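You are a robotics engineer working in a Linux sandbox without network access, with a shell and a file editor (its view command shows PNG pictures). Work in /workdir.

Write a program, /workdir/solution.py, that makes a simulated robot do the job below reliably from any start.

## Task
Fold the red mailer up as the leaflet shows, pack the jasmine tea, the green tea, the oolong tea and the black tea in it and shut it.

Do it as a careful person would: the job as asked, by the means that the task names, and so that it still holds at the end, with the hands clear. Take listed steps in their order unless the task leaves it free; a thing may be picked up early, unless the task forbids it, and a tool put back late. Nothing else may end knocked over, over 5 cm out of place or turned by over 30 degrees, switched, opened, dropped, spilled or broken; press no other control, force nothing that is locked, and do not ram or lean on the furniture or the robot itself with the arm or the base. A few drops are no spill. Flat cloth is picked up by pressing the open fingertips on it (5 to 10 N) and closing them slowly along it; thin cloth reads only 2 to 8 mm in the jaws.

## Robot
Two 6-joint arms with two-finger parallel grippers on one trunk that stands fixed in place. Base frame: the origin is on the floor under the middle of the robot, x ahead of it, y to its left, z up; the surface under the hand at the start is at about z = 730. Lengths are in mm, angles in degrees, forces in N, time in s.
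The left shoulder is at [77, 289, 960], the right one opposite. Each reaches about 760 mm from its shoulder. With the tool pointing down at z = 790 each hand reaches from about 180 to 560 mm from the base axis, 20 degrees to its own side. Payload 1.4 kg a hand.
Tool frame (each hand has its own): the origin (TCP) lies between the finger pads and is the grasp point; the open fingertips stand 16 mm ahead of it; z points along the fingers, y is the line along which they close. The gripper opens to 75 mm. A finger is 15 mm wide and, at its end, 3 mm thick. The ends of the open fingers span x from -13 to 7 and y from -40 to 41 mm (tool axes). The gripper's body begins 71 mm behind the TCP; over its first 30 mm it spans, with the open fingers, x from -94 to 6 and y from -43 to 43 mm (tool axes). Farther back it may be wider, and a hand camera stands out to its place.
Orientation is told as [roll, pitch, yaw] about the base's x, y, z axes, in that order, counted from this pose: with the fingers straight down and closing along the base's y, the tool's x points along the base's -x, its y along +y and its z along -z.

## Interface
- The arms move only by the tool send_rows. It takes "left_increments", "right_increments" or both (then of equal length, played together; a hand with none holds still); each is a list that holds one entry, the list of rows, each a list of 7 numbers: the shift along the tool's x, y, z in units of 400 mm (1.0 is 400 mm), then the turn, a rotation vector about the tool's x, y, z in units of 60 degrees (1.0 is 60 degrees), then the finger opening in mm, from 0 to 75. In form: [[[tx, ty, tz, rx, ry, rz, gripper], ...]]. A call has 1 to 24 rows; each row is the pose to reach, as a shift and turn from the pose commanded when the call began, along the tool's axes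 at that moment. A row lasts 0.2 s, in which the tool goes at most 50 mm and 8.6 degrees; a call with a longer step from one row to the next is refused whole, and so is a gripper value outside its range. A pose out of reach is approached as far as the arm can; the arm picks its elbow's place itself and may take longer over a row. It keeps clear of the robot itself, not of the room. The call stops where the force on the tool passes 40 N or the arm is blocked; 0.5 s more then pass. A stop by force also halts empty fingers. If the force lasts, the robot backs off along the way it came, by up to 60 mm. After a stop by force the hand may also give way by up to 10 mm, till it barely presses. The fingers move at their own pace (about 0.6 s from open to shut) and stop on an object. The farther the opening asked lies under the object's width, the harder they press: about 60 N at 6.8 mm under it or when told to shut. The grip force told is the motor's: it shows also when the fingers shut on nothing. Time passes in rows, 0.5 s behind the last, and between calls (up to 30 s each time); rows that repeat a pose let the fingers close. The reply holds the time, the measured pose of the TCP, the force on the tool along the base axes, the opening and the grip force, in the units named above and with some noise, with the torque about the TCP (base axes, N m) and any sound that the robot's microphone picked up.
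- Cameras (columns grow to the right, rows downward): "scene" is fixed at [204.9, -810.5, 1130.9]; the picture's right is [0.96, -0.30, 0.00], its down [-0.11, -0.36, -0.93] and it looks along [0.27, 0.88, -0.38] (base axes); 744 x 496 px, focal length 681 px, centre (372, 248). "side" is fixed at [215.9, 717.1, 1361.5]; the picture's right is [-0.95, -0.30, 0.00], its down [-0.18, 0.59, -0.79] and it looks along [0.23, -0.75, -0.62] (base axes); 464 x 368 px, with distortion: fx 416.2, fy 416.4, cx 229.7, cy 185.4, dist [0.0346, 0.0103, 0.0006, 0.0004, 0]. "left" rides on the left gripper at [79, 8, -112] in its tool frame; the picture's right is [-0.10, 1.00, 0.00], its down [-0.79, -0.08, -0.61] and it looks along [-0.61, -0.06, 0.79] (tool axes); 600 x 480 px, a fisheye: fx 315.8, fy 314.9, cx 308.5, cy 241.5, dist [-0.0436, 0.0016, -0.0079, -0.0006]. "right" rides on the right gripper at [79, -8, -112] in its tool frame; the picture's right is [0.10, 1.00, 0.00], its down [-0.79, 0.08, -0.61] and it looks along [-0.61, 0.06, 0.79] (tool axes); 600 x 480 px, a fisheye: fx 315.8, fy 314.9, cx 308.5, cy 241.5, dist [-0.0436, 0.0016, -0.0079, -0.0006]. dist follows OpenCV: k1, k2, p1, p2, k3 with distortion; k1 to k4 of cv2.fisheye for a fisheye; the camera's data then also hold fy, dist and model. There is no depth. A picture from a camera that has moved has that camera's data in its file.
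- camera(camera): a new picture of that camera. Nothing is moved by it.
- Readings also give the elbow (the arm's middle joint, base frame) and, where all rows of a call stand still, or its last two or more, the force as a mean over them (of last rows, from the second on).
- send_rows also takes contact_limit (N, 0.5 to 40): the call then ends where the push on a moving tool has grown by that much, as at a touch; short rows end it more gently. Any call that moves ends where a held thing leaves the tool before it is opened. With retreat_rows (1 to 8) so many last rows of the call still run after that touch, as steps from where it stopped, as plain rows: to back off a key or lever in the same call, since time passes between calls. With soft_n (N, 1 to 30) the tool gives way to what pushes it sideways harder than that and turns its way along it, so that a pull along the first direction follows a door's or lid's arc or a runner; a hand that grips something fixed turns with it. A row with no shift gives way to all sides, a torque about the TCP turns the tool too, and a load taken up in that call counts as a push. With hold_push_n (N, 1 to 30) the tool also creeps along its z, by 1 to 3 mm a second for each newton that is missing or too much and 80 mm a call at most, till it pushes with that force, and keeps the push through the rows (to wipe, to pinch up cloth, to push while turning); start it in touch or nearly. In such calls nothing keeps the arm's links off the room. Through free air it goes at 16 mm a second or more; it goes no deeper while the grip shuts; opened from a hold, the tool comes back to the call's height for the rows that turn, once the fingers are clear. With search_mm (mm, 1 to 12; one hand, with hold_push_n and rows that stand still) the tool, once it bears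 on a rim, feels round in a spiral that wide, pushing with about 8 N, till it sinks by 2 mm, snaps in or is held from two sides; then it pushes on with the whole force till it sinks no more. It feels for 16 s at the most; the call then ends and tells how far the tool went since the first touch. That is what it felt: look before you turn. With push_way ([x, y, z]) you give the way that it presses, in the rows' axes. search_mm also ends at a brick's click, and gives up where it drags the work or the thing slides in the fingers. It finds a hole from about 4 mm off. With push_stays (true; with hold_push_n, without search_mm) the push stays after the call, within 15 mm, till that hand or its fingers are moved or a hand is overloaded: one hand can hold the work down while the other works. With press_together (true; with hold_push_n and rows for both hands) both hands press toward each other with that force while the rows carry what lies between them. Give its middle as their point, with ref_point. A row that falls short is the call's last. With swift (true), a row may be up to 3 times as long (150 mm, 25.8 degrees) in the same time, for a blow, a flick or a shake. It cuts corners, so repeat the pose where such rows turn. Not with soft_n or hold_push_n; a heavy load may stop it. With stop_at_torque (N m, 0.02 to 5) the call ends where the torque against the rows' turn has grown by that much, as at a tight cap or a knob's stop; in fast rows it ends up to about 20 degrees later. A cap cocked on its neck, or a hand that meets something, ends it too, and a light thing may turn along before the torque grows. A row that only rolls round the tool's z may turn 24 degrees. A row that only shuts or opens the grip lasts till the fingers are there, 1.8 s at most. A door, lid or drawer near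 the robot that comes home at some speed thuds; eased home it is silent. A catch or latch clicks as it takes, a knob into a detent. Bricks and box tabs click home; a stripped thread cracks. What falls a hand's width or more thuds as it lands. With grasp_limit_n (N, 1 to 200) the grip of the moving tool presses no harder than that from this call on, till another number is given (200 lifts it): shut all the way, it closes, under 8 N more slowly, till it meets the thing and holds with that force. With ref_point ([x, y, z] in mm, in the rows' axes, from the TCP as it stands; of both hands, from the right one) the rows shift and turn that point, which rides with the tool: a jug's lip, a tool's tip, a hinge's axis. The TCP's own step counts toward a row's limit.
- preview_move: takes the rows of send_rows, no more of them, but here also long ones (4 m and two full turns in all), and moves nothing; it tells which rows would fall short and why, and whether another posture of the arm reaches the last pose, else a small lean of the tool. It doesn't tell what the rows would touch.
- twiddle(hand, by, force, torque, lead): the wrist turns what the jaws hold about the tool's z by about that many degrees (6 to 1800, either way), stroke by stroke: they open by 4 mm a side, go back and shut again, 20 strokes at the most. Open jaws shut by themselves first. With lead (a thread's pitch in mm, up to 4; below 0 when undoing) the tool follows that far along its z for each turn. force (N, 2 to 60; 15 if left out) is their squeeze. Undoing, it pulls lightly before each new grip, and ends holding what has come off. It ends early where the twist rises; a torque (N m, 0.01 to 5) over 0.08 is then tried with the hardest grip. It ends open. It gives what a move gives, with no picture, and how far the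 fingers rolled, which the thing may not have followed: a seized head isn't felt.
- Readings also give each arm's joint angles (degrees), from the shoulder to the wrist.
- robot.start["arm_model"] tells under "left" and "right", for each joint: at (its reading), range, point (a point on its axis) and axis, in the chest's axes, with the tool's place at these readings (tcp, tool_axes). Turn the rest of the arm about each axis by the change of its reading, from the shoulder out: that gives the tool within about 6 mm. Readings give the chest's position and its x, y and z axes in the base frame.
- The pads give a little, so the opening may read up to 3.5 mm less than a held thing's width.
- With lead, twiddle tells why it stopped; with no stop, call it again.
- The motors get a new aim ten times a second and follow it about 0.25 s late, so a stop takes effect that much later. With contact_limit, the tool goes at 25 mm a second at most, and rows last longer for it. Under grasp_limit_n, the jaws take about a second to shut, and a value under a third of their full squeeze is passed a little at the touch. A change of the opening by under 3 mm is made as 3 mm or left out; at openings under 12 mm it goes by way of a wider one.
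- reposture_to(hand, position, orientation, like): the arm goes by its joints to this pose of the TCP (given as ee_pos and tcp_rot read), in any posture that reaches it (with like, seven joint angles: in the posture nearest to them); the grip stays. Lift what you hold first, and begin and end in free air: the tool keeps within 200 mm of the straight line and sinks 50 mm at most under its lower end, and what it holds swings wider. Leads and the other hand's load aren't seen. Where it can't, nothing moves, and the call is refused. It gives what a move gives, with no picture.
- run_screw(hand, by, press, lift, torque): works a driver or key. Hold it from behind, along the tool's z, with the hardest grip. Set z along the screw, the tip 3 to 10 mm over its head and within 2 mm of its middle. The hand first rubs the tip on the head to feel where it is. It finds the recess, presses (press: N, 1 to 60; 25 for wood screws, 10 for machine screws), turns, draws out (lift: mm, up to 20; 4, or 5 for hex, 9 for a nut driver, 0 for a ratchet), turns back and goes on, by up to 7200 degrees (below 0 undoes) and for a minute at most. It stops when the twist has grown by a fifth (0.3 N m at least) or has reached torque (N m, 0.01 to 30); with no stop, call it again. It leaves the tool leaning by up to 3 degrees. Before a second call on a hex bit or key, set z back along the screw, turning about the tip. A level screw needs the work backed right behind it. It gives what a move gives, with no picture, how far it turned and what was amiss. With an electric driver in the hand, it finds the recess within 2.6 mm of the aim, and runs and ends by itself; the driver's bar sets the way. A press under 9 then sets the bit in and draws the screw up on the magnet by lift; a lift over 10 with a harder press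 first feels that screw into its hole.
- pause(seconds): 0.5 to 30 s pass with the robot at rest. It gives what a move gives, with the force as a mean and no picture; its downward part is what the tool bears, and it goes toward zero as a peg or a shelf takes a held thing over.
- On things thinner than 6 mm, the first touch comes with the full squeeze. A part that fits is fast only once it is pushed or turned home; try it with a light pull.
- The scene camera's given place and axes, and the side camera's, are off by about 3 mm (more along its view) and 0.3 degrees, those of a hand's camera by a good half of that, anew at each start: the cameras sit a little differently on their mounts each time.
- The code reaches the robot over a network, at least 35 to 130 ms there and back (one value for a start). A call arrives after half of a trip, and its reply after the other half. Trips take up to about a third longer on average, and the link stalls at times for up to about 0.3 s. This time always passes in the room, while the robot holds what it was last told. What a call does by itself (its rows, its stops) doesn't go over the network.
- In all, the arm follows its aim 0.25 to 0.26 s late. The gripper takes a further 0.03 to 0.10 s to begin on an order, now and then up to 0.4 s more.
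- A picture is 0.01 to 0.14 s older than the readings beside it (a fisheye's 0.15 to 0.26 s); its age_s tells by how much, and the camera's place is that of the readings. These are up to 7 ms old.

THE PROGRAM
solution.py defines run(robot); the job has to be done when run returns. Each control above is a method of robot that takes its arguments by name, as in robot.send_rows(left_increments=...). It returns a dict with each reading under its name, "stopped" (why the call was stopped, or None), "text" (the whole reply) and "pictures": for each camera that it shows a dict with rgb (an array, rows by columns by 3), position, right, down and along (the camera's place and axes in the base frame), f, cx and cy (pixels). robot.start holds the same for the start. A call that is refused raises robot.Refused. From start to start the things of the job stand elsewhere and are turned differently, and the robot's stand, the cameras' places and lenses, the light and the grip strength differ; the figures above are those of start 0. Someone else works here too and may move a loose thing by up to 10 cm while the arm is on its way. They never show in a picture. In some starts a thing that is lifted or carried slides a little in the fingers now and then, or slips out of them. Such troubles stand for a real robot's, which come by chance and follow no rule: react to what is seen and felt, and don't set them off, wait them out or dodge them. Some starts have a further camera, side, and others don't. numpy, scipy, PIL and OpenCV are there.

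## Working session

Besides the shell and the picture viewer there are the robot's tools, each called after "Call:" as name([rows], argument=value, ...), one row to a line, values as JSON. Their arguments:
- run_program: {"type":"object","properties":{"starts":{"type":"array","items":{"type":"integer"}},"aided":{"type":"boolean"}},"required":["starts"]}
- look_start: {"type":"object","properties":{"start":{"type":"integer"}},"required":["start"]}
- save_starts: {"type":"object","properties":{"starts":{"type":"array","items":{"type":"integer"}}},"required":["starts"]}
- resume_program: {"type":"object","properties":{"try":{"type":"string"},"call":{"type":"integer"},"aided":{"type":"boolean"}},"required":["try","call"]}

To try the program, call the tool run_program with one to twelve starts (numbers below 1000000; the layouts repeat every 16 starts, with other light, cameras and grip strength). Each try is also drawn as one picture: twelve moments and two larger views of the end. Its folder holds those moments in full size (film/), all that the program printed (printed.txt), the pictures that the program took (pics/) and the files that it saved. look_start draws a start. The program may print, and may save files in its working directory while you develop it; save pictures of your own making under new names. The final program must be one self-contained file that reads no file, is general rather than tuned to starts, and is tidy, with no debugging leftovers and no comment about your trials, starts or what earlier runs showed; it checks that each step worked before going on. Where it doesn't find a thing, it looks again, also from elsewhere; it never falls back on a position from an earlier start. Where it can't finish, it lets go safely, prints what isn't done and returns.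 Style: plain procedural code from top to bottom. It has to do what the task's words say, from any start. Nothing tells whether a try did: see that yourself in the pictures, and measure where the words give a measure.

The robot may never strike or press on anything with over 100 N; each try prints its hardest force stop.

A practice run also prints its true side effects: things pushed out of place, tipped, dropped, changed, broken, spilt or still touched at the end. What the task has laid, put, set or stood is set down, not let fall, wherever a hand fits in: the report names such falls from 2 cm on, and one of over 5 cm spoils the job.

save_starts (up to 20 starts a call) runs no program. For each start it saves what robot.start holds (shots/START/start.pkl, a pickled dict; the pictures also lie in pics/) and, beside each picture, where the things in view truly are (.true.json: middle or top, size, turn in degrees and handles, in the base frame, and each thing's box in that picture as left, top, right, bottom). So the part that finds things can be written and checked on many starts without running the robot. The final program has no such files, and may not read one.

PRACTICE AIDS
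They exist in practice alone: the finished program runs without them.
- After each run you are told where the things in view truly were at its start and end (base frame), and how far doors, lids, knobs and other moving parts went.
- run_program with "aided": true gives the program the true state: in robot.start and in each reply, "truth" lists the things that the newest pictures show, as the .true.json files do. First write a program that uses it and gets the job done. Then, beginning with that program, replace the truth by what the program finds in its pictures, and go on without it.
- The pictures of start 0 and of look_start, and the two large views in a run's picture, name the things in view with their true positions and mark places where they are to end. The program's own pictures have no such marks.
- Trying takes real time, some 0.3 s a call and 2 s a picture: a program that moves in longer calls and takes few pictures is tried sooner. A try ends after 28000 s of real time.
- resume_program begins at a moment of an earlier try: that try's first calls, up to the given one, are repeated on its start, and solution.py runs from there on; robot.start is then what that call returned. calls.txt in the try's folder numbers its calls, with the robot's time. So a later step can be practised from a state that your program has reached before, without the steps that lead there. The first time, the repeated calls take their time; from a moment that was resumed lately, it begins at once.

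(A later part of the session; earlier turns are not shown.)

```bash
cd /workdir; ls; wc -l src/*; cat build.py; cat exp.py | head -150
```

```text
__pycache__
build.py
core.py
dev.py
dry.py
exp.py
geo.py
kin0.py
lib0.py
lib1.py
old
pics
runs
shots
solution.py
src
start0
steps.py
tmp
vis0.py
   93 src/a_math.py
   96 src/b_model.py
  402 src/c_arm.py
  355 src/d_see.py
  272 src/e_job.py
  620 src/f_steps.py
   79 src/g_run.py
 1917 total
import glob
src=''.join(open(f).read() for f in sorted(glob.glob('/workdir/src/[a-z]_*.py')))
open('/workdir/core.py','w').write(src)
from dev import *
core.look=look; core.show=show; core.state=state
def slow_push(h, poses, forces, point=TIP, hold=0, n=2):
    for i in range(0,len(poses),n):
        _push(h,poses[i:i+n],forces[i:i+n],point,hold if i+n>=len(poses) else 0)
        a=s.arm[h]; o=OTHER[h]
        print('aim',apply(inv(s.box)@a.aim,point).round(),'err',(tip(h,point)-apply(inv(s.box)@a.aim,point)).round(),'ff',(a.force@s.box[:3,:3]).round(1),'holder',(tip(o)-apply(inv(s.box)@s.arm[o].aim,TIP)).round(),end=' '); state()
_push=core.push
def slow(on=True): core.push=slow_push if on else _push
core.slow=slow
core.true_angles=true_angles; core.true_box=true_box
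```

```bash
cd /workdir; cat src/e_job.py
```

```text
# ---------------------------------------------------------------- basic moves

def bend(name):
    return s.angles.get(name, 0)


def aimed(h, azimuth, tilt, spin):
    """An attitude given for the left hand, mirrored for the right."""
    return pointing(SIDE[h] * azimuth, tilt, SIDE[h] * spin)


def park(h):
    travel(h, rigid([330, SIDE[h] * 230, 1010], turn(Y, -25) @ turn(X, -SIDE[h] * 10) @ DOWN))


def grip(h, force):
    """Shut the jaws with that force, wait till they stand still, and tell their opening."""
    go(h, s.arm[h].aim, gap=[0], hold=2, grasp_limit_n=force)
    for _ in range(5):
        before = opening(h)
        call('pause', seconds=.5)
        if before - opening(h) < .5:
            break
    return opening(h)


def estimate(views, box, angles, unsure, loose):
    """The mailer's place and creases that fit the views: sought near box and, if that fits badly, far and wide."""
    fits = []
    for span in (0, 120):
        place, bent = scan_mailer(views, box, angles, {n: unsure.get(n, 3) for n in loose}, span)
        fine = {n: min(unsure.get(n, 5), 5) for n in loose if n in unsure or bent[n] != angles.get(n, 0)}
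        fits.append(fit_mailer(views, place, bent, (4, 4, 2), fine, (1, .3), (8, 6, 4, 3)))
        if fits[-1].quality > .72:
            break
    return max(fits, key=lambda fit: fit.quality - .05 * (fit is not fits[0]))


def loose_creases():
    fast = {f'{h} {n}' for h in s.latched for n in ('outer', 'inner', 'front ear', 'back ear')} | {'left top', 'right top'}
    fast |= {n for a in s.arm.values() if a.holds and a.holds[0] in PANELS for n in lineage(a.holds[0]) if 'inner' in n or 'outer' in n}
    return [n for n in NAMES[1:] if n not in fast and (len(s.latched) < 2 or n not in ('front', 'back'))]


def survey(hands, unsure=None, views=()):
    """Look, and bring the mailer's place and its creases up to date; unsure tells by how much a crease may be off."""
    fit = estimate([*views, *map(snap, (*s.fixed, *hands))], s.box, s.angles, unsure or {}, loose_creases())
    if fit.quality < .4:
        raise Trouble('the mailer does not look as it should')
    fit.moved = max(np.divide(apart(s.box, fit.box), (12, 5))) > 1
    s.box, s.angles = fit.box, fit.angles
    for h, a in s.arm.items():
        if a.holds and a.holds[0] in PANELS and apart(s.box @ carried(a.holds[0], s.angles) @ a.holds[1], a.aim)[0] > 18:
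            raise Trouble(f'the mailer has slid in the {h} hand')
    return fit


def approach(h, pose, gap, unsure=None):
    """Travel to a pose given in the mailer's frame, and look from there whether the mailer is still where it was."""
    for _ in range(3):
        travel(h, s.box @ pose, gap, hold=3)
        if not survey([h], unsure).moved:
            return
    raise Trouble('the mailer does not keep its place')


def local(M):
    return inv(s.box) @ M


def require(name, least):
    if bend(name) < least:
        raise Trouble(f'the crease of the {name} stands at only {bend(name):.0f} degrees')


def lever_pose(foot, inward, rot, roll, gap, up=0):
    """The hand with its inner fingertip on foot, rolled about that tip so that the outer finger rises."""
    side = np.sign((rot @ DOWN)[:, 1] @ inward)
    return at(np.array([*foot[:2], 2 + up]), turn(np.cross(Z, inward), roll) @ rot, (5, side * gap / 2, 16))


def wrench(h, name, foot, width, rot, rolls):
    """Crease a flat flap with one hand: a fingertip pins the card at foot and the other finger lifts the flap's edge.
    Where that finger slips over the edge, it is dipped lower at the next stroke."""
    inward = -np.array([*PANELS[name][2], 0.])
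    side = np.sign((rot @ DOWN)[:, 1] @ inward)
    foot, shift, dip, strokes = np.array([*foot, 0.]), np.zeros(3), -1.8, list(rolls)

    def pose(roll, gap, up=0):
        return lever_pose(foot + shift, inward, rot, roll, gap, up)

    approach(h, local(pose(-10, 72, 55)), 72)
    go(h, pose(0, 72, 25), hold=2)
    while strokes and dip > -7:
        for _ in range(3):
            go(h, pose(dip, 72, -1), step=8, gap=[72])
            go(h, pose(dip, 72), force=-Z * 10.3 / max(norm(rot[:2, 2]), .515), lever=(2, side * 28, 16), hold=2)
            miss = (tip(h, (5, side * 36, 16)) - foot) * [1, 1, 0]
            if abs(miss @ inward) < 3 and norm(miss) < 9:
                break
            shift -= miss * .8
            go(h, pose(0, 72, 6), force=[np.zeros(3)])
        go(h, pose(dip, width), gap=[0], lever=(2, side * 28, 16), hold=5, grasp_limit_n=8)
        roll = 0
        for wanted in (strokes[0] / 2, strokes[0]):
            gap = opening(h)
            if gap > .55 * width:
                roll = wanted
                go(h, pose(roll, gap), lever=(5, side * gap / 2, 16), hold=0)
        trace('top', h, (5, side * (opening(h) / 2 + 1), 16))
        go(h, pose(roll, 72, 3), gap=[72], force=np.zeros(3), hold=2)
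        strokes, dip = (strokes[1:], dip) if roll else (strokes, dip - 1.5)
        shift -= miss * .8
        go(h, pose(0, 72, 6), hold=0)
    go(h, pose(-10, 72, 55), hold=2)
    s.angles[name] = .6 * rolls[-1]
    survey([h], {name: 15})
    require(name, .5 * rolls[-1])


def sprung(most):
    """Where a crease comes to rest after it has been bent that far."""
    return max(0, .58 * (most - 15))


def arc(name, along, radius, keys, point=TIP):
    """Tool poses that lead a point of the tool along a panel's outer face as it turns; keys are (angle, attitude)."""
    _, p, d, _ = PANELS[name]
    spot = np.array([*p, -1.]) + np.array([*d, 0]) * radius + np.abs([d[1], d[0], 0]) * along
    poses, forces = [], []
    for (a, A), (b, B) in zip(keys, keys[1:]):
        count = int(max(abs(b - a) / 11, np.degrees(norm(rotvec(A.T @ B))) / 6)) + 1
        for t in np.arange(len(poses) > 0, count + 1) / count:
            angle = a + (b - a) * t
            C = carried(name, {**s.angles, name: angle})
            spring = max(0, angle - max(bend(name), sprung(max(k for k, _ in keys) if b < a else angle)))
            poses.append(at(apply(C, spot), A @ unrotvec(rotvec(A.T @ B) * t), point))
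            forces.append(s.box[:3, :3] @ C[:3, 2] * CREASE[name.split()[-1]] * (spring + min(spring, 15)) / radius)
    return poses, forces


def push(h, poses, forces, point=TIP, hold=0):
    """Lead a point of the tool along poses with these forces, while a hand that holds the mailer braces against them."""
    plans, other = {h: plan(h, poses, forces=forces, lever=point, hold=hold)}, s.arm[OTHER[h]]
    if other.holds:
        pushes = [(apply(M, point), force * [1, 1, 0]) for M, force in zip(poses, forces)]
        plans[OTHER[h]] = plan(OTHER[h], [other.aim] * len(poses), hold=hold, against=pushes)
    play(plans)


def lead(h, poses, forces, point=TIP):
    """Push along poses, and every few rows shift the path by what the finger has lagged. Tells the last shift."""
    shift = np.zeros(3)
    for rows in np.array_split(np.arange(len(poses)), (len(poses) + 2) // 3) + [[-1]]:
        push(h, [rigid(shift) @ poses[i] for i in rows], [forces[i] for i in rows], point, hold=1)
        lag = apply(poses[rows[-1]], point) - apply(tool(h), point)
        shift += .8 * lag
        shift *= min(1, 20 / norm(shift))
    return shift


def overfold(h, name, along, radius, keys, point=TIP):
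    """Push a panel over with a fingertip, far enough for its crease to stay upright, and let it come back."""
    poses, forces = arc(name, along, radius, keys, point)
    top = int(np.argmax(norm(forces, axis=1))) + 1
    shift = lead(h, poses[:top], forces[:top], point)
    trace('over', h, point)
    push(h, [rigid(shift * k) @ M for k, M in zip(np.linspace(.7, 0, len(poses) - top), poses[top:])], forces[top:], point)
    s.angles[name] = max(bend(name), sprung(max(k for k, _ in keys)))


def sweep(h, name, along, radius, table):
    """Bring the shut fingers behind a flap from its free edge and overfold it; the table holds (angle, *attitude)."""
    angles, attitudes = zip(*[(row[0], aimed(h, *row[1:])) for row in table])
    start = max(angles[0], min(bend(name), 80) - 20)
    k = max(1, np.searchsorted(angles[:np.argmax(angles)], start + 1))
    first = between(rigid(0, attitudes[k - 1]), rigid(0, attitudes[k]), (start - angles[k - 1]) / (angles[k] - angles[k - 1]))
    keys = [(start, first[:3, :3]), *zip(angles[k:], attitudes[k:])]
    travel(h, backed(arc(name, along, 62, keys)[0][0], 10, 10), 0)
    go(h, *(arc(name, along, r, keys)[0][0] for r in (62, radius)), step=12)
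    overfold(h, name, along, radius, keys)
    go(h, backed(s.arm[h].aim, 55, 10), force=np.zeros(3), hold=2)


def fold(h, name, along, radius, table, enough):
    """Sweep a flap over till its crease is seen to stay at enough degrees."""
    parent = PANELS[name][0]
    for _ in range(3):
        if bend(name) < enough:
            sweep(h, name, along, radius, table)
            if 'ear' in name and bend(name) > 70 and not s.latched:
                s.angles[parent] -= 12
            survey([h], {name: 10, parent: 8 if 'ear' in name else 4})
    require(name, enough - 6)


def mixed(first, last, t):
    return {n: first.get(n, 0) * (1 - t) + last.get(n, first.get(n, 0)) * t for n in {**first, **last}}


def clear_of_table(M, gap, height=8):
    """The tool pose M, lifted so far that the open hand keeps that height above the table."""
    balls = hand_balls(gap)
    return backed(M, up=max(0, s.table + height - (apply(M, balls[:, :3])[:, 2] - balls[:, 3]).min()))


def take(h, name, G, angles=None, way=None, gap=30, force=40, unsure=None):
    """Bring the open jaws round a panel, along the fingers or from the given way, and grip it with its creases at angles."""
    def poses():
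        M = s.box @ carried(name, {**s.angles, **(angles or {})}) @ G
        inside = clear_of_table(M, gap)
        return M, inside, backed(inside, 40) if way is None else rigid(s.box[:3, :3] @ way) @ inside

    approach(h, local(backed(poses()[2], up=15)), gap, unsure)
    M, inside, outside = poses()
    go(h, backed(outside, up=3), inside, step=10, hold=2)
    grip(h, force)
    go(h, M, hold=1)
    trace('took', h)
    if not .7 < opening(h) < 12:
        raise Trouble(f'the {h} hand has missed the {name}')
    s.angles.update(angles or {})
    s.arm[h].holds = name, G


def held_path(h, angles, box, count):
    name, G = s.arm[h].holds
    return [between(s.box, box, t) @ carried(name, mixed(s.angles, angles, t)) @ G for t in np.arange(1, count + 1) / count]


def swing(hands, angles, box=None, hold=1, down=0):
    """Bend creases to these angles, and slide the mailer to box, by the panels that the hands hold."""
    box = s.box if box is None else box
    count = int(max(sum(abs(v - bend(n)) for n, v in angles.items()) / 7, *np.divide(apart(s.box, box), (20, 4)))) + 1
    play({h: plan(h, held_path(h, angles, box, count), forces=[-Z * down], hold=hold, lever=(0, 0, 0)) for h in hands})
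    s.box = box
    s.angles.update(angles)
    trace('swung', hands[0])


def anchor(h, force=9):
    """Press the side that the hand holds down on the table."""
    go(h, s.arm[h].aim, force=-Z * force, lever=(2, 0, 42), hold=2)


def regrip(h, G, force):
    """Loosen the jaws, turn them on the panel to the grasp G and grip again."""
    name = s.arm[h].holds[0]
    s.arm[h].holds = None
    go(h, s.arm[h].aim, gap=[14], hold=0)
    B = s.box @ carried(name, s.angles) @ G
    shift = rigid(TIP)
    follow(h, [between(s.arm[h].aim @ shift, B @ shift, t) @ inv(shift) for t in np.arange(1, 9) / 8])
    if grip(h, force) < .7:
        raise Trouble(f'the {h} hand has lost the {name}')
    s.arm[h].holds = name, G


def let_go(h, gap=30, back=45, up=10):
    """Stop pushing, open the jaws and draw them back."""
    a = s.arm[h]
    a.holds = None
    if a.force.any():
        go(h, a.aim, force=np.zeros(3), hold=1)
    go(h, a.aim, gap=[gap], hold=0)
    go(h, backed(a.aim, back, up), step=15, hold=1)


def trace(*what):
    pass
```

```bash
cd /workdir; sed -n 1,330p src/f_steps.py
```

```text
# ---------------------------------------------------------------- finding things

def find_and_calibrate():
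    """Find the flat blank, and learn from pictures of it how the arms and the cameras truly stand."""
    s.sightings = []
    for a in s.arm.values():
        a.true, a.mount, a.aim = a.read, a.told_mount, forward(a.read, a.aim_q)[0]
    s.box, _ = find_blank([snap(c, s.robot.start['pictures'][c]) for c in s.fixed])
    for h in HANDS:
        park(h)
    views = [snap(c) for c in s.fixed]
    box, share = find_blank(views)
    trace(f'blank {share:.2f}')
    if share < .3:
        box, share = find_blank(views + [snap(h) for h in HANDS])
    if share < .2:
        raise Trouble('the mailer is not to be seen')
    s.box = fit_mailer(views, box, {}, (10, 10, 4), {}, (3, .3), (12, 8, 6, 6)).box
    for c in s.fixed:
        sight(c)
    middle = apply(s.box, [50, 0, 0])
    shift = np.clip((middle - [440, 0, 0]) * [.6, .6, 0], [-35, -70, 0], [25, 70, 0])
    for h in HANDS:
        for x, y, z, yaw, pitch, lean in ((430, 150, 860, -10, 15, 40), (440, 60, 830, 10, 20, 0), (400, -20, 820, 45, 40, 5),
                                          (330, 60, 830, 95, 5, 0), (430, 70, 810, 90, 42, -5), (450, 140, 810, 30, 0, 25)):
            poses = [at(shift * k + [x, SIDE[h] * y, z], attitude(h, yaw, pitch, lean), frame=np.eye(4)) for k in (1, .5, 0)]
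            travel(h, max(poses, key=lambda M: min(ease(h, [M]), 10)), 60, hold=3)
            if sight(h) and len(s.sightings) % 2 == 0:
                calibrate()
        park(h)
    worst = calibrate()
    trace(f'calibrated {len(s.sightings)} {worst:.1f} {s.box[:3, 3]} {heading(s.box):.1f}')
    box = s.box
    survey(())
    if min(sum(seen[0] == h for seen in s.sightings) for h in HANDS) < 4 or max(np.divide(apart(box, s.box), (4, 1.5))) > 1:
        raise Trouble('the calibration has failed')
    s.box, s.calibrated = box, True


def find_teas():
    """Find the teas that are not yet packed; for one that is not seen well, look from elsewhere too."""
    names, views = [n for n in TEA_TINT if n not in dict(s.packed)], [snap(c) for c in s.fixed]
    for x, y, z, pitch in ((335, 300, 920, 3), (400, 200, 960, 0), (300, 400, 920, 10)):
        for h in HANDS:
            travel(h, rigid([x, SIDE[h] * y, z], turn(Y, -pitch) @ DOWN), 75, hold=3)
        views += [snap(h) for h in HANDS]
        for name in names[:]:
            place, quality = find_tea(name, views, (450, 0, s.table), (280, 520))
            trace(f'{name} {place[:2, 3]} {heading(place):.0f} {quality:.2f}')
            if quality > .3:
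                s.teas[name] = place
                names.remove(name)
        if not names:
            break
    for h in HANDS:
        park(h)
    if names:
        raise Trouble(f'the {names[0]} is not to be seen')


# ---------------------------------------------------------------- the teas

def tea_grasp(yaw, pitch, lean=0):
    """The tool across a tea's width, in the tea's frame."""
    return at([0, 0, 5], turn(Z, yaw) @ turn(Y, -pitch) @ turn(X, lean), frame=np.eye(4))


def crowding(name, place):
    """How unwelcome a place is for a tea because of the other teas."""
    return sum(max(0, 100 - norm((place - M)[:2, 3])) / 3 for n, M in s.teas.items() if n != name)


def plan_tea(name, goals, pitches):
    """The hand, grasp and goal that serve best to move a tea; goals are (place, how unwelcome)."""
    place, best = s.teas[name], (-99,)
    for h, yaw, pitch, lean in product(HANDS, (90, -90), pitches, (0, 10, -10, 20, -20)):
        unhandy = abs(pitch - pitches[0]) / 15 + abs(lean) / 3 + 2 * (SIDE[h] * place[1, 3] < 0)
        if 14 - unhandy > best[0]:
            G, level = tea_grasp(yaw, pitch, lean), tea_grasp(yaw, pitch)
            pick = min(ease(h, [place @ G, backed(place @ G, 35, 25)], 72, name), 14)
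            for goal, unwelcome in goals:
                if pick - unhandy - unwelcome > best[0]:
                    goal = goal @ rigid(0, turn(Z, -yaw))
                    score = min(pick, ease(h, [goal @ level, backed(goal @ level, 30)], 56, name)) - unhandy - unwelcome
                    best = max(best, (score, h, G, level, goal), key=lambda b: b[0])
    trace(f'plan {name} {best[0]:.0f} {best[1:2]}')
    return best


def in_box(place):
    return bool(s.latched) and (np.abs(local(place)[:2, 3]) < (56, 88)).all()


def see_tea(h, name, near, span):
    """Bring a tea's place up to date from a hand's camera; tells how far and by what angle it lies from near."""
    place, quality = find_tea(name, [snap(h)], near[:3, 3], (span, span))
    trace(f'close {name} {place[:2, 3]} {heading(place):.0f} {quality:.2f} {apart(place, near)[0]:.0f}')
    if quality < .3:
        s.teas.pop(name, None)
        raise Trouble(f'the {name} is not where it was')
    s.teas[name] = place @ rigid(0, turn(Z, 180 * (abs(wrap(heading(place) - heading(near))) > 90)))
    return apart(s.teas[name], near)


def move_tea(name, goals, pitches=(15, 0, 30, 42), height=35):
    """Pick a tea up and set it down on the best of the goals, whose x axes give the way of its long side."""
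    for _ in range(4):
        score, *choice = plan_tea(name, goals, pitches)
        if score < -6:
            raise Trouble(f'the {name} is out of reach')
        h, G, level, goal = choice
        gap, lift = (58, 70) if in_box(s.teas[name]) else (72, 40)
        park(OTHER[h])
        travel(h, backed(s.teas[name] @ G, 35, lift - 15), gap, hold=3)
        if max(np.divide(see_tea(h, name, s.teas[name], 130), (20, 15))) < 1:
            break
    a, place = s.arm[h], s.teas.pop(name)
    go(h, backed(place @ G, 20, lift - 25), backed(place @ G, 3, 8), place @ G, step=10, hold=2)
    if not 38 < grip(h, 10) < 52:
        raise Trouble(f'the {h} hand has missed the {name}')
    trace('tea', h)
    a.holds = name, level
    go(h, backed(a.aim, lift / 8, lift), step=15)
    M = goal @ level
    if in_box(goal):
        seat = local(goal)
        approach(h, local(backed(M, height / 3, height)), a.gap)
        goal = s.box @ seat
        M = goal @ level
    travel(h, backed(M, height / 3, height), hold=3)
    trace('above', h)
    go(h, backed(M, 3, height / 3), backed(M, up=8), step=10, hold=1)
    go(h, backed(M, up=-1), step=3, hold=2)
    trace('down', h)
    a.holds, s.teas[name] = None, goal
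    go(h, a.aim, gap=[54], hold=0)
    go(h, backed(a.aim, 6, height / 2), backed(a.aim, height / 3, height), step=15, hold=3)
    see_tea(h, name, goal, 30)


def station(y, heading, x=405):
    return on_table(x, y, heading)


def work_room():
    """A map, 4 mm to the pixel, of how far each spot of the table is from where the mailer and the hands will go."""
    mask = np.ones((240, 360), np.uint8)
    blank = [panel[3] for panel in PANELS.values()]
    left, right, wing, walls = ([(u0, v0), (u1, v0), (u1, v1), (u0, v1)] for u0, u1, v0, v1 in (
        (-30, 40, 200, 248), (-30, 40, -248, -200), (150, 225, 130, 215), (-115, 115, -190, 190)))
    first, second = station(40, 6, s.work_x), station(45, 18, s.work_x)
    uses = [(dragged(first, t), blank + [left if s.first == L else right]) for t in np.linspace(0, 1, 15)] + [(first, [left, right]), (second, blank + [wing])]
    for box, shapes in uses + [(station(*p), [walls]) for p in ((35, 10), (-10, 20), (35, -13), (-25, 14))]:
        for shape in shapes:
            points = apply(box, np.c_[shape, np.zeros(len(shape))])
            cv2.fillPoly(mask, [np.int32((points[:, 1::-1] + [720, 0]) * 4)], 0, shift=4)
    return cv2.distanceTransform(mask, cv2.DIST_L2, 5) * 4


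def tea_outline(place):
    return apply(place, [(x, y, 0) for x in (-23, 0, 23) for y in (-35, 0, 35)])


def make_room():
    """Move the teas that lie where the folding needs room a little aside."""
    find_teas()
    blank = apply(s.box, RIM_POINT)
    s.far = max(640, blank[:, 0].max() + 10)
    s.work_x = np.clip(s.far - 285, 355, 372)
    teas, s.teas = s.teas, {}
    s.first = max(HANDS, key=lambda side: min(plan_lift(side)[0], plan_drag(side, station(40, 6, s.work_x))[0] / 4) + 3 * SIDE[side])
    s.teas = teas
    known = np.vstack([blank] + [tea_outline(place) for place in s.teas.values()])
    low, high = known.min(0), known.max(0)
    free = work_room()

    def clearance(place):
        i = np.clip((tea_outline(place)[:, :2] + [0, 720]) / 4 + .5, 0, [239, 359]).astype(int)
        return free[i[:, 0], i[:, 1]].min()

    for name in sorted(s.teas, key=lambda n: clearance(s.teas[n])):
        place = s.teas[name]
        if clearance(place) < 8:
            goals = []
            for x in np.arange(max(low[0] + 40, 270), high[0] - 30, 15):
                for y in np.arange(low[1] + 14, 480, 15):
                    goal = on_table(x, y, np.degrees(np.arctan2(y - 300, x - 60)) * (y > 0))
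                    goals.append((goal, norm((goal - place)[:2, 3]) / 100 + max(0, 20 - clearance(goal @ rigid(0, turn(Z, 90)))) / 2 + crowding(name, goal)))
            goals = sorted(goals, key=lambda g: g[1])[:40:4]
            move_tea(name, [(goal, unwelcome - goals[0][1]) for goal, unwelcome in goals])


# ---------------------------------------------------------------- the folding

def hold(h, place):
    """The hand takes its own side of the mailer, the other lets go, and the mailer is slid to place and pressed down."""
    other = OTHER[h]

    def slide(k, goal):
        if max(np.divide(apart(s.box, goal), (12, 4))) > 1:
            if not s.arm[OTHER[k]].holds:
                park(OTHER[k])
            swing([k], {}, goal, down=2)

    if not s.arm[h].holds:
        if h in s.latched:
            name, G = 'floor', at([0, SIDE[h] * 89, 35], turn(Y, -35), frame=np.eye(4))
        else:
            name, G = h + ' inner', grasp(h + ' inner', -10, 30, 25)
        if s.arm[other].holds and s.arm[other].holds[0].endswith('inner'):
            grips = {h: (name, G), other: s.arm[other].holds}
            slide(other, max((between(s.box, place, t) for t in (0, .25, .5, .75, 1)), key=lambda box: min(
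                10, *(ease(k, [backed(box @ carried(n, s.angles) @ K, 40, 15)]) for k, (n, K) in grips.items()))))
            anchor(other)
        take(h, name, G, force=20 if h in s.latched else 40, unsure={} if h in s.latched else {name: 6})
        if h not in s.latched and bend(h + ' outer') > 10:
            swing([h], {h + ' outer': 0, name: 58})
    if s.arm[other].holds:
        let_go(other)
    slide(h, place)
    anchor(h)


def plan_lift(side):
    """The hand and attitude that serve best to give the flat inner wall of a side its first bend."""
    g, options = SIDE[side], []
    for h in HANDS:
        for yaw in (0, 180):
            for pitch in (25, 17, 33, 10, 41):
                rot = turn(Z, yaw) @ turn(Y, -pitch)
                poses = [lever_pose((0, g * 151), -g * Y, rot, *k) for k in ((-10, 72, 55), (0, 72), (23, 56), (46, 44))]
                options.append((min(ease(h, poses, 72), 14) - abs(pitch - 25) / 8 - 2 * (h != side), h, rot))
    return max(options, key=lambda o: o[0])


def dragged(goal, t):
    """The mailer's place part way to goal; a wide turn is made mostly before it comes near the robot."""
    shifted = between(s.box, goal, t ** 2 if apart(s.box, goal)[1] > 75 else t)
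    return rigid(shifted[:3, 3], between(s.box, goal, t)[:3, :3])


def plan_drag(side, goal):
    """The hand and grasp that bring the mailer farthest toward goal by a side's inner wall, and how far that is."""
    g, name = SIDE[side], side + ' inner'
    grasps = [(h, grasp(name, 0, 27, slant * toe, toe), abs(slant - 22) / 8 + 3 * (h != side))
              for h in HANDS for toe in (1, -1) for slant in (25, 12, 38, 0)]

    def holding(h, G, t, angle, gap=5):
        M = dragged(goal, t) @ carried(name, {name: angle}) @ G
        return ease(h, [M] if gap == 5 else [backed(rigid(dragged(goal, t)[:3, 1] * g * 36 * (angle < 50)) @ M, 40 * (angle > 50), 20)], gap)

    options = []
    for h, G, unhandy in grasps:
        least, way = holding(h, G, 0, 48 if bend(name) < 45 else 68, 36), 0
        for t in np.linspace(0, 1, 11):
            here = min(least, holding(h, G, t, 80))
            if here < 6:
                break
            least, way = here, t
        curl = 0 if side in s.curled else np.clip(max(holding(h, G, t, 135) for t in (0, way)), 0, 14)
        options.append((way * 30 + min(least, 14) + curl - unhandy, h, G, way))
    score, h, G, way = max(options, key=lambda o: o[0])
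    if way < 1:
        way = max((min(10, holding(h, G, t, 58, 30), max(min(holding(k, K, t, 68, 36), holding(k, K, min(t + .3, 1), 80))
                                                         for k, K, _ in grasps)), t) for t in np.arange(0, way + .01, .1))[1]
    curl = max((min(holding(h, G, t, 135), 14), t) for t in (0, way))
    return score, h, G, way, None if curl[0] < 5 or side in s.curled else curl[1]


def free_hand(h):
    if s.arm[h].holds:
        let_go(h)
    if not s.arm[OTHER[h]].holds:
        park(OTHER[h])


def curl_side(side):
    """Bend the inner wall of a side up, bring the mailer to the middle by it and crease it well."""
    g, name = SIDE[side], side + ' inner'
    goal = station(40, 6, s.work_x)
    if bend(name) < 23:
        score, h, rot = plan_lift(side)
        trace(f'lift {side} {h} {score:.0f}')
        free_hand(h)
        wrench(h, name, (0, g * 151), 62, rot, (46, 46))
    for _ in range(4):
        score, h, G, way, curl = plan_drag(side, goal)
        trace(f'take {side} {h} {score:.0f} {way:.1f} {curl}')
        free_hand(h)
        if bend(name) < 45:
            take(h, name, G, {name: 48}, (0, g * 36, 0), 36)
        else:
            take(h, name, G, {name: bend(name) + 10}, gap=40)
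        if s.arm[OTHER[h]].holds:
            let_go(OTHER[h])
            park(OTHER[h])
        swing([h], {name: 80}, hold=0)
        for t, place in [(t, dragged(goal, t)) for t in np.linspace(0, way, int(apart(s.box, goal)[1] / 30) + 2)]:
            if t:
                swing([h], {}, place)
            if curl is not None and t >= curl:
                swing([h], {side + ' top': 55})
                swing([h], {side + ' top': 0}, hold=0)
                s.curled.add(side)
                curl = None
        swing([h], {name: 58})
        if way < 1 or h != side:
            let_go(h)
            s.angles[name] = 58 if side in s.curled else 38
        survey(HANDS, {name: 10})
        if way == 1 and side in s.curled:
            return
    raise Trouble('the mailer could not be brought to the middle')


def raise_back():
    """Crease the left wing, and by it crank the back wall far over."""
    wing = 'left wing'
    if bend('back') > 55:
        return
    hold(R, station(45, 18, s.work_x))
    if bend('back') < 12:
        if bend(wing) < 21:
            rots = [turn(Y, -pitch) for pitch in (32, 38, 44)]
            rot = max(rots, key=lambda r: min(ease(L, [lever_pose((180, 75), -Y, r, *k) for k in ((0, 72), (42, 44))], 72), 5))
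            wrench(L, wing, (180, 75), 57, rot, (42, 42))
        take(L, wing, grasp(wing, 182, 25, -15), {wing: 48}, (0, 36, 0), 36)
        swing([L], {'back': 30, wing: 30})
```

```bash
cd /workdir; sed -n 330,620p src/f_steps.py; cat src/g_run.py
```

```text
        swing([L], {'back': 30, wing: 30})
    else:
        take(L, wing, grasp(wing, 182, 25, -15), {}, (0, 45, 0), 40, unsure={'back': 6, wing: 6})
    swing([L], {'back': 70, wing: 8})
    swing(HANDS, {}, station(-12, 20, 402))
    anchor(R)
    regrip(L, grasp(wing, 187, 22, -58), 50)
    swing([L], {'back': 110, wing: 3})
    swing([L], {'back': 142, wing: 0})
    swing([L], {'back': 76, wing: -4})
    let_go(L, back=60)
    s.angles.update({'back': 66, wing: 10})
    survey([L], {'back': 10, 'lid': 4, wing: 8})
    require('back', 55)


def raise_front():
    """Crease the front wall, push it over, and press it down hard enough for it to stand upright."""
    hold(R, station(35, 10, 402))
    if bend('front') < 17:
        wrench(L, 'front', (-50, 50), 64, attitude(L, 90, 25), (24, 34, 34))
    if bend('front') < 62:
        rot, point = attitude(L, 90, 20, -25), (2, -18, 16)
        travel(L, at([-130, 40, 25], rot, point), 36)
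        go(L, at([-120, 40, 9], rot, point), step=10)
        overfold(L, 'front', 40, 45, [(11, rot), (90, rot), (155, attitude(L, 90, 20, -10)), (100, rot)], point)
        go(L, backed(s.arm[L].aim, 40, 30), force=np.zeros(3), hold=2)
        s.angles['front'] = 73
        survey([L], {'front': 10})
        require('front', 55)
    A, B = aimed(L, 0, 30, -90), aimed(L, 0, 10, -90)
    poses, forces = arc('front', 30, 50, [(min(62, bend('front') - 10), A), (100, A), (143, B)])
    travel(L, backed(poses[0], 15, 15), 0)
    go(L, poses[0], step=10)
    push(L, poses, forces)
    go(L, arc('front', 30, 50, [(140, B), (158, B)])[0][-1], force=s.box[:3, :3] @ [.3, 0, -.95] * 26, step=4, lever=TIP, hold=11)
    trace('forced', L)
    go(L, poses[-1], force=forces[-1], lever=TIP, step=5, hold=0)
    push(L, poses[:1:-1], np.zeros((len(poses) - 2, 3)))
    go(L, backed(s.arm[L].aim, 30, 20), hold=2)
    s.angles.update({'front': 89, 'left front ear': -34, 'right front ear': -34})
    survey([L], {'front': 6, 'left front ear': 10, 'right front ear': 10, 'back': 3})
    require('front', 78)


def fold_front_ear(h):
    fold(h, h + ' front ear', -85, 35, [(-62, -10, 15, -85), (-40, -10, 15, -85), (20, -45, 45, -105), (90, -100, 40, -95),
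                                        (168, -110, 40, -95), (110, -100, 40, -95)], 78)


def right_front(h):
    """Push the front wall upright again."""
    rot = aimed(h, 0, 30, -90)
    keys = [(min(62, bend('front') - 8), rot), (96, rot), (78, rot)]
    first = arc('front', SIDE[h] * 40, 45, keys)[0][0]
    travel(h, backed(first, 15, 15), 0)
    go(h, first, step=10)
    overfold(h, 'front', SIDE[h] * 40, 45, keys)
    s.angles['front'] = 89
    go(h, backed(s.arm[h].aim, 30, 40), force=np.zeros(3), hold=2)


def astride(h, v, z, tilt, u=34, point=TIP):
    return at([u, SIDE[h] * v, z], turn(X, -SIDE[h] * tilt) @ turn(Y, -54), point)


def raise_side(h):
    """Carry the outer wall of a side upright once, so that it stays raised."""
    if not s.arm[h].holds:
        take(h, h + ' inner', grasp(h + ' inner', -10, 30, 25))
    for outer, inner in ((30, 45), (60, 28), (94, 12), (50, 45)):
        swing([h], {h + ' outer': outer, h + ' inner': inner}, hold=0)
    let_go(h, back=25, up=28)
    s.angles.update({h + ' outer': 38, h + ' inner': 52})


def roll_side(h):
    """Scoop the side up between the open jaws, roll its inner wall in over the ears and rock it home."""
    if rolled(h):
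        approach(h, local(astride(h, 80, 75, 6)), 50)
    else:
        if bend(h + ' outer') < 28:
            raise_side(h)
        approach(h, local(astride(h, 186, 54, 50)), 48, {h + ' outer': 8, h + ' inner': 8, 'front': 4, 'back': 4})
        require(h + ' outer', 24)
        for v, z, tilt, gap in ((160, 59, 50, 48), (130, 68, 50, 48), (103, 68, 48, 50), (74, 62, 45, 52), (73, 50, 31, 46)):
            go(h, astride(h, v, z, tilt), gap=gap, step=10, hold=0)
            trace(str((v, z)), h)
            if tilt == 45 and not s.latched:
                s.angles.update({h + ' outer': 85, h + ' top': 60, h + ' inner': 60})
                swing([OTHER[h]], {'back': 89}, down=6)
    for v, z, tilt, gap in ((74, 42, 17, 39), (76.5, 36, 6, 32), (84.5, 31, 0, 15)):
        go(h, astride(h, v, z, tilt), gap=gap, step=10, hold=0)
        trace(str((v, z)), h)
    s.angles.update({h + ' outer': 90, h + ' top': 85, h + ' inner': 95, h + ' front ear': 90, h + ' back ear': 90})


def bear(h, poses):
    """Go through the poses while pressing down with 30 N, and then drop the push; a stop only ends the press."""
    with suppress(Trouble):
        follow(h, poses, hold=0, hold_push_n=30, push_way=(s.arm[h].command[:3, :3].T @ -Z).tolist())
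    trace('bore', h, THROAT)
    rest(h)


def latch(h):
    """Press the ridge of a side down with the gripper's throat: first with the inner wall hanging free, which sets the
    ridge's crease, and then with the wall squeezed flat, so that both tabs click into their slots."""
    heard, inward = s.heard, s.box[:3, 1] * -SIDE[h] * 2

    def pose(roll, z=62):
        return astride(h, 86, z, -roll, -42, THROAT)

    go(h, pose(4, 68), step=4, lever=THROAT, grasp_limit_n=200)
    for _ in range(5):
        go(h, pose(5), force=-Z * 10, hold=2)
        go(h, pose(3), gap=[24], hold=2)
        go(h, pose(3), force=inward - Z * 24, hold=2)
        bear(h, [pose(roll) for roll in [3] * 8 + [5, 6, 4, 2] * 4])
        go(h, pose(1, 64), force=-Z * 2, lever=THROAT, gap=[18], hold=2)
        go(h, pose(1, 64), gap=[12], hold=1)
        go(h, pose(1, 64), gap=[7], hold=3)
        trace('flat', h, THROAT)
        go(h, pose(1), force=inward - Z * 22, hold=2)
        bear(h, [pose(1)] * 10)
        if s.heard >= heard + 2:
            s.latched.add(h)
            break
    go(h, astride(h, 89, 72, 0, -42, THROAT), gap=[30], hold=0)
    go(h, backed(s.arm[h].aim, up=45), hold=2)
    if h not in s.latched:
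        raise Trouble(f'the {h} wall has not clicked home')
    s.angles.update({'front': 90, 'back': 90})
    survey([h], {'front': 4, 'back': 4})


def left_ears():
    hold(R, station(-10, 20, 400))
    survey([L], {'back': 3})
    fold_front_ear(L)
    fold(L, 'left back ear', 87, 36, [(-22, -90, 45, 30), (30, -90, 45, 30), (90, -45, 40, 35), (168, -10, 50, 20), (110, -45, 42, 30)], 78)


def right_ears():
    """The back ear is bent only half way, to serve as a handle."""
    hold(L, station(30, -15))
    survey([R], {'back': 3})
    fold(R, 'right back ear', 87, 36, [(-20, -90, 45, 10), (30, -75, 45, 10), (90, -55, 45, 10), (112, -45, 45, 10), (70, -60, 45, 10)], 48)
    fold_front_ear(R)
    right_front(R)


def rolled(h):
    return bend(h + ' outer') > 70 and bend(h + ' top') + bend(h + ' inner') > 140


def left_wall():
    """The right hand holds the back wall upright by its ear while the left hand rolls its side in."""
    if L in s.latched:
        return
    if not rolled(L):
        hold(L, station(38, -12, 408))
        survey([R], {'right back ear': 5, 'back': 5, 'front': 4})
    take(R, 'right back ear', grasp('right back ear', 90, 34, -36))
    swing([R], {'back': 89 if rolled(L) else 77}, down=6)
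    roll_side(L)
    latch(L)


def right_wall():
    if R in s.latched:
        return
    hold(L, station(-25, 14))
    survey([R], {'right back ear': 5, 'back': 4})
    if not rolled(R):
        fold(R, 'right back ear', 97, 36, [(0, -50, 46, -95), (168, -50, 46, -95), (110, -50, 46, -95)], 78)
    roll_side(R)
    let_go(L)
    park(L)
    latch(R)


def look_into_box(name):
    """Look for a tea in the box, on its floor and on top of the others."""
    travel(L, at([-10, 0, 110], turn(Y, -20)), 75, hold=3)
    views = [snap(L)]
    place, quality = max((find_tea(name, views, apply(s.box, [0, 0, z]), (70, 90)) for z in (2, 22)), key=lambda found: found[1])
    trace(f'inside {name} {local(place)[:3, 3]} {quality:.2f}')
    if quality > .35 and in_box(place):
        s.teas[name] = place
    park(L)


def seated(name, slots):
    offsets = [inv(slot) @ s.teas[name] for slot, _ in slots]
    return any((np.abs(D[:3, 3]) < (15, 10, 5)).all() and abs(wrap(heading(D) - 90, 180)) < 14 for D in offsets)


def pack(name):
    """Lay a tea into the box: two lie side by side on the floor, two on top of them."""
    if max(np.divide(apart(s.box, station(0, 0)), (30, 12))) > 1 or s.arm[R].holds or s.arm[L].holds:
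        hold(R, station(0, 0))
        let_go(R)
        survey(HANDS, {'back': 2, 'lid': 3})
    if name not in s.teas:
        look_into_box(name)
    if name not in s.teas:
        find_teas()
    layer, second = divmod(len(s.packed), 2)
    sides = [-s.packed[-1][1]] if second else [1, -1]

    def slots():
        return [(s.box @ rigid([1, g * 31, 2 + 20 * layer]), 1. * (g * s.teas[name][1, 3] < 0)) for g in sides]

    for _ in range(3):
        if not seated(name, slots()):
            if plan_tea(name, slots(), [36])[0] < 6:
                spots = [on_table(x, np.sign(s.teas[name][1, 3]) * y, 0) for x in (380, 440, 500) for y in (200, 260)]
                move_tea(name, [(spot, crowding(name, spot)) for spot in spots])
            move_tea(name, slots(), [36], 66 - 16 * layer)
    if not seated(name, slots()):
        raise Trouble(f'the {name} does not lie in its place')
    s.packed.append((name, np.sign(local(s.teas.pop(name))[1, 3])))


def fold_wing(h):
    fold(h, h + ' wing', 161, 38, [(-25, -50, 50, 50), (90, -45, 60, 45), (177, -22, 71, 42), (115, -40, 62, 45)], 85)


def fold_flaps():
    """The right hand holds the lid through its wing while the left hand folds the other wing and the tuck flap."""
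    hold(R, station(0, -8))
    let_go(R)
    take(R, 'right wing', grasp('right wing', 165, -12, -15), {'right wing': 0}, (0, -75, 20), 40, 50,
         {'lid': 3, 'right wing': 6, 'left wing': 6})
    anchor(R, 4)
    fold_wing(L)
    fold(L, 'tuck', -40, 43, [(-30, 0, 35, 0), (90, 0, 35, 0), (155, 0, 55, 0), (105, 0, 55, 0)], 77)


def fold_last_wing():
    """The left hand holds the front wall while the right hand folds its wing."""
    take(L, 'front', inv(carried('front', s.angles)) @ at([-55, 45, 40], pointing(-90, 40, -90), frame=np.eye(4)), {}, (-8, 18, 32), 24)
    anchor(L, 8)
    if s.arm[R].holds:
        let_go(R, 40, 75)
    fold_wing(R)
    let_go(L, 24, 40)


def corner(h, lid, tuck, tilt, slack=0, radius=35):
    """The tool pose and opening that put the near fingertip on the tuck flap and the far finger behind the lid."""
    front = apply(carried('tuck', {'back': 90, 'lid': lid, 'tuck': tuck}), [224 + radius, 0, 0])
    inner, lean = 180 - tuck - lid + tilt, max(0, lid - tilt)
    gap = radius * (sin(inner) + cos(inner) * sin(lean) / cos(lean)) + 2 + slack
    return at(front, pointing(0, tilt, -SIDE[h] * 90), (2, -SIDE[h] * gap / 2, 16)), gap


def on_lid(h, lid, tilt, gap, back=33):
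    """The tool pose that puts the far fingertip on the lid."""
    B = apply(carried('lid', {'back': 90, 'lid': lid}), [224 - back, 0, 0])
    return at(B, pointing(0, tilt, -SIDE[h] * 90), (2, SIDE[h] * gap / 2, 16))


def shut(h):
    """Pinch the tuck flap toward the lid, carry both down till the flap is behind the front wall, and press the lid home."""
    park(OTHER[h])
    rot, point = pointing(0, 18, -SIDE[h] * 90), (2, -SIDE[h] * 27, 16)
    keys = [(bend('tuck') - 15, rot), (136, rot)]
    approach(h, local(backed(arc('tuck', 0, 36, keys, point)[0][0], 20)), 54)
    poses, forces = arc('tuck', 0, 36, keys, point)
    go(h, poses[0], step=10, grasp_limit_n=20)
    shift = lead(h, poses, [-Z * 1.7 * norm(force) for force in forces], point)
    trace('rammed', h, point)
    poses, gaps = zip(*[corner(h, 0, 136, 18, slack) for slack in (15, 10, 5, 0)])
    follow(h, [rigid(shift) @ M for M in poses], gaps, [s.arm[h].force], hold=3)
    trace('pinched', h)
    for part in ((4, 8, 12, 16), (20, 25, 30, 35), (40, 45, 50, 55), (60, 65, 70)):
        poses, gaps = zip(*[corner(h, lid, 136, np.interp(lid, [10, 70], [18, 48])) for lid in part])
        follow(h, poses, gaps, -Z * 2, hold=1)
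        trace(f'carried {apply(inv(s.box) @ poses[-1], TIP)}', h)
    follow(h, [on_lid(h, 71 + k, 44 - 5.5 * k, gap) for k, gap in enumerate(np.linspace(28, 48, 9))], 48, hold=0)
    trace('opened', h)
    follow(h, [on_lid(h, lid, 0, 48) for lid in (82, 86, 90)], forces=-Z * 8, lever=(2, SIDE[h] * 24, 16), hold=4)
    trace('pressed', h, (2, SIDE[h] * 24, 16))
    go(h, backed(s.arm[h].aim, up=60), force=[np.zeros(3)], step=10, hold=3)
    trace('free', h)
    s.angles.update({'lid': 90, 'tuck': 90, 'left wing': 90, 'right wing': 90})
    park(h)
    survey(HANDS, {'lid': 10})
    require('lid', 85)


# ---------------------------------------------------------------- the job

def put_down(h):
    """Set the tea that a hand holds on a free spot of the table."""
    name, level = s.arm[h].holds
    spots = [on_table(x, SIDE[h] * y, 0) for x in (380, 440, 500) for y in (200, 260)]
    spot = min(spots, key=lambda M: crowding(name, M) + max(0, 190 - norm(local(M)[:2, 3])))
    M = max((spot @ rigid(0, turn(Z, yaw)) @ level for yaw in (90, -90)), key=lambda P: ease(h, [P], 56))
    travel(h, backed(M, 10, 40))
    go(h, M, step=5, hold=2)


def stand_clear():
    """Stop pushing, set down or let go what the hands hold, and draw them back."""
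    for h in HANDS:
        rest(h)
    for h, a in s.arm.items():
        if a.holds and a.holds[0] in TEA_TINT and opening(h) > 30:
            put_down(h)
        a.holds = None
        if tool(h)[2, 3] < s.table + 240:
            let_go(h, min(75, max(36, opening(h) + 12)), 55, 20)
    for h in HANDS:
        park(h)


def look_round():
    """Survey the mailer from several sides, with every loose crease in doubt."""
    views = []
    for h in HANDS:
        for position, rot in (([400, SIDE[h] * 210, 930], attitude(h, 0, 20, 35)), ([320, SIDE[h] * 90, 930], attitude(h, 20, 5))):
            travel(h, rigid(position, rot @ DOWN), 75, hold=3)
            views.append(snap(h))
        park(h)
    survey((), {name: 12 for name in loose_creases()}, views)


def persist(step, *arguments):
    """Do a step; where it goes wrong, let go, look afresh and take it up again from what is seen."""
    for tries_left in (3, 2, 1, 0):
        try:
            if tries_left < 3:
                stand_clear()
                if s.calibrated:
                    look_round()
            return step(*arguments)
        except Trouble as trouble:
            if not tries_left:
                raise
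            trace(f'TROUBLE {trouble}')


def curl_sides():
    for side in (s.first, OTHER[s.first]):
        if side not in s.curled or max(np.divide(apart(s.box, station(40, 6, s.work_x)), (40, 15))) > 1:
            curl_side(side)


STEPS = [('find the mailer', find_and_calibrate), ('make room', make_room), ('crease the sides', curl_sides),
         ('raise the back wall', raise_back), ('raise the front wall', raise_front),
         ('fold the left ears', left_ears), ('fold the right ears', right_ears),
         ('roll in the left wall', left_wall), ('roll in the right wall', right_wall),
         *((f'pack the {name}', pack, name) for name in TEA_TINT),
         ('fold the flaps of the lid', fold_flaps), ('fold the last wing', fold_last_wing), ('shut the lid', shut, L)]


def run(robot):
    begin(robot)
    for k, (_, *step) in enumerate(STEPS):
        try:
            persist(*step)
        except Trouble as trouble:
            print(f'Stopped because {trouble}. Not done: ' + ', '.join(title for title, *_ in STEPS[k:]) + '.')
            with suppress(Trouble):
                stand_clear()
            return
    print('The mailer is folded, packed and shut.')
```

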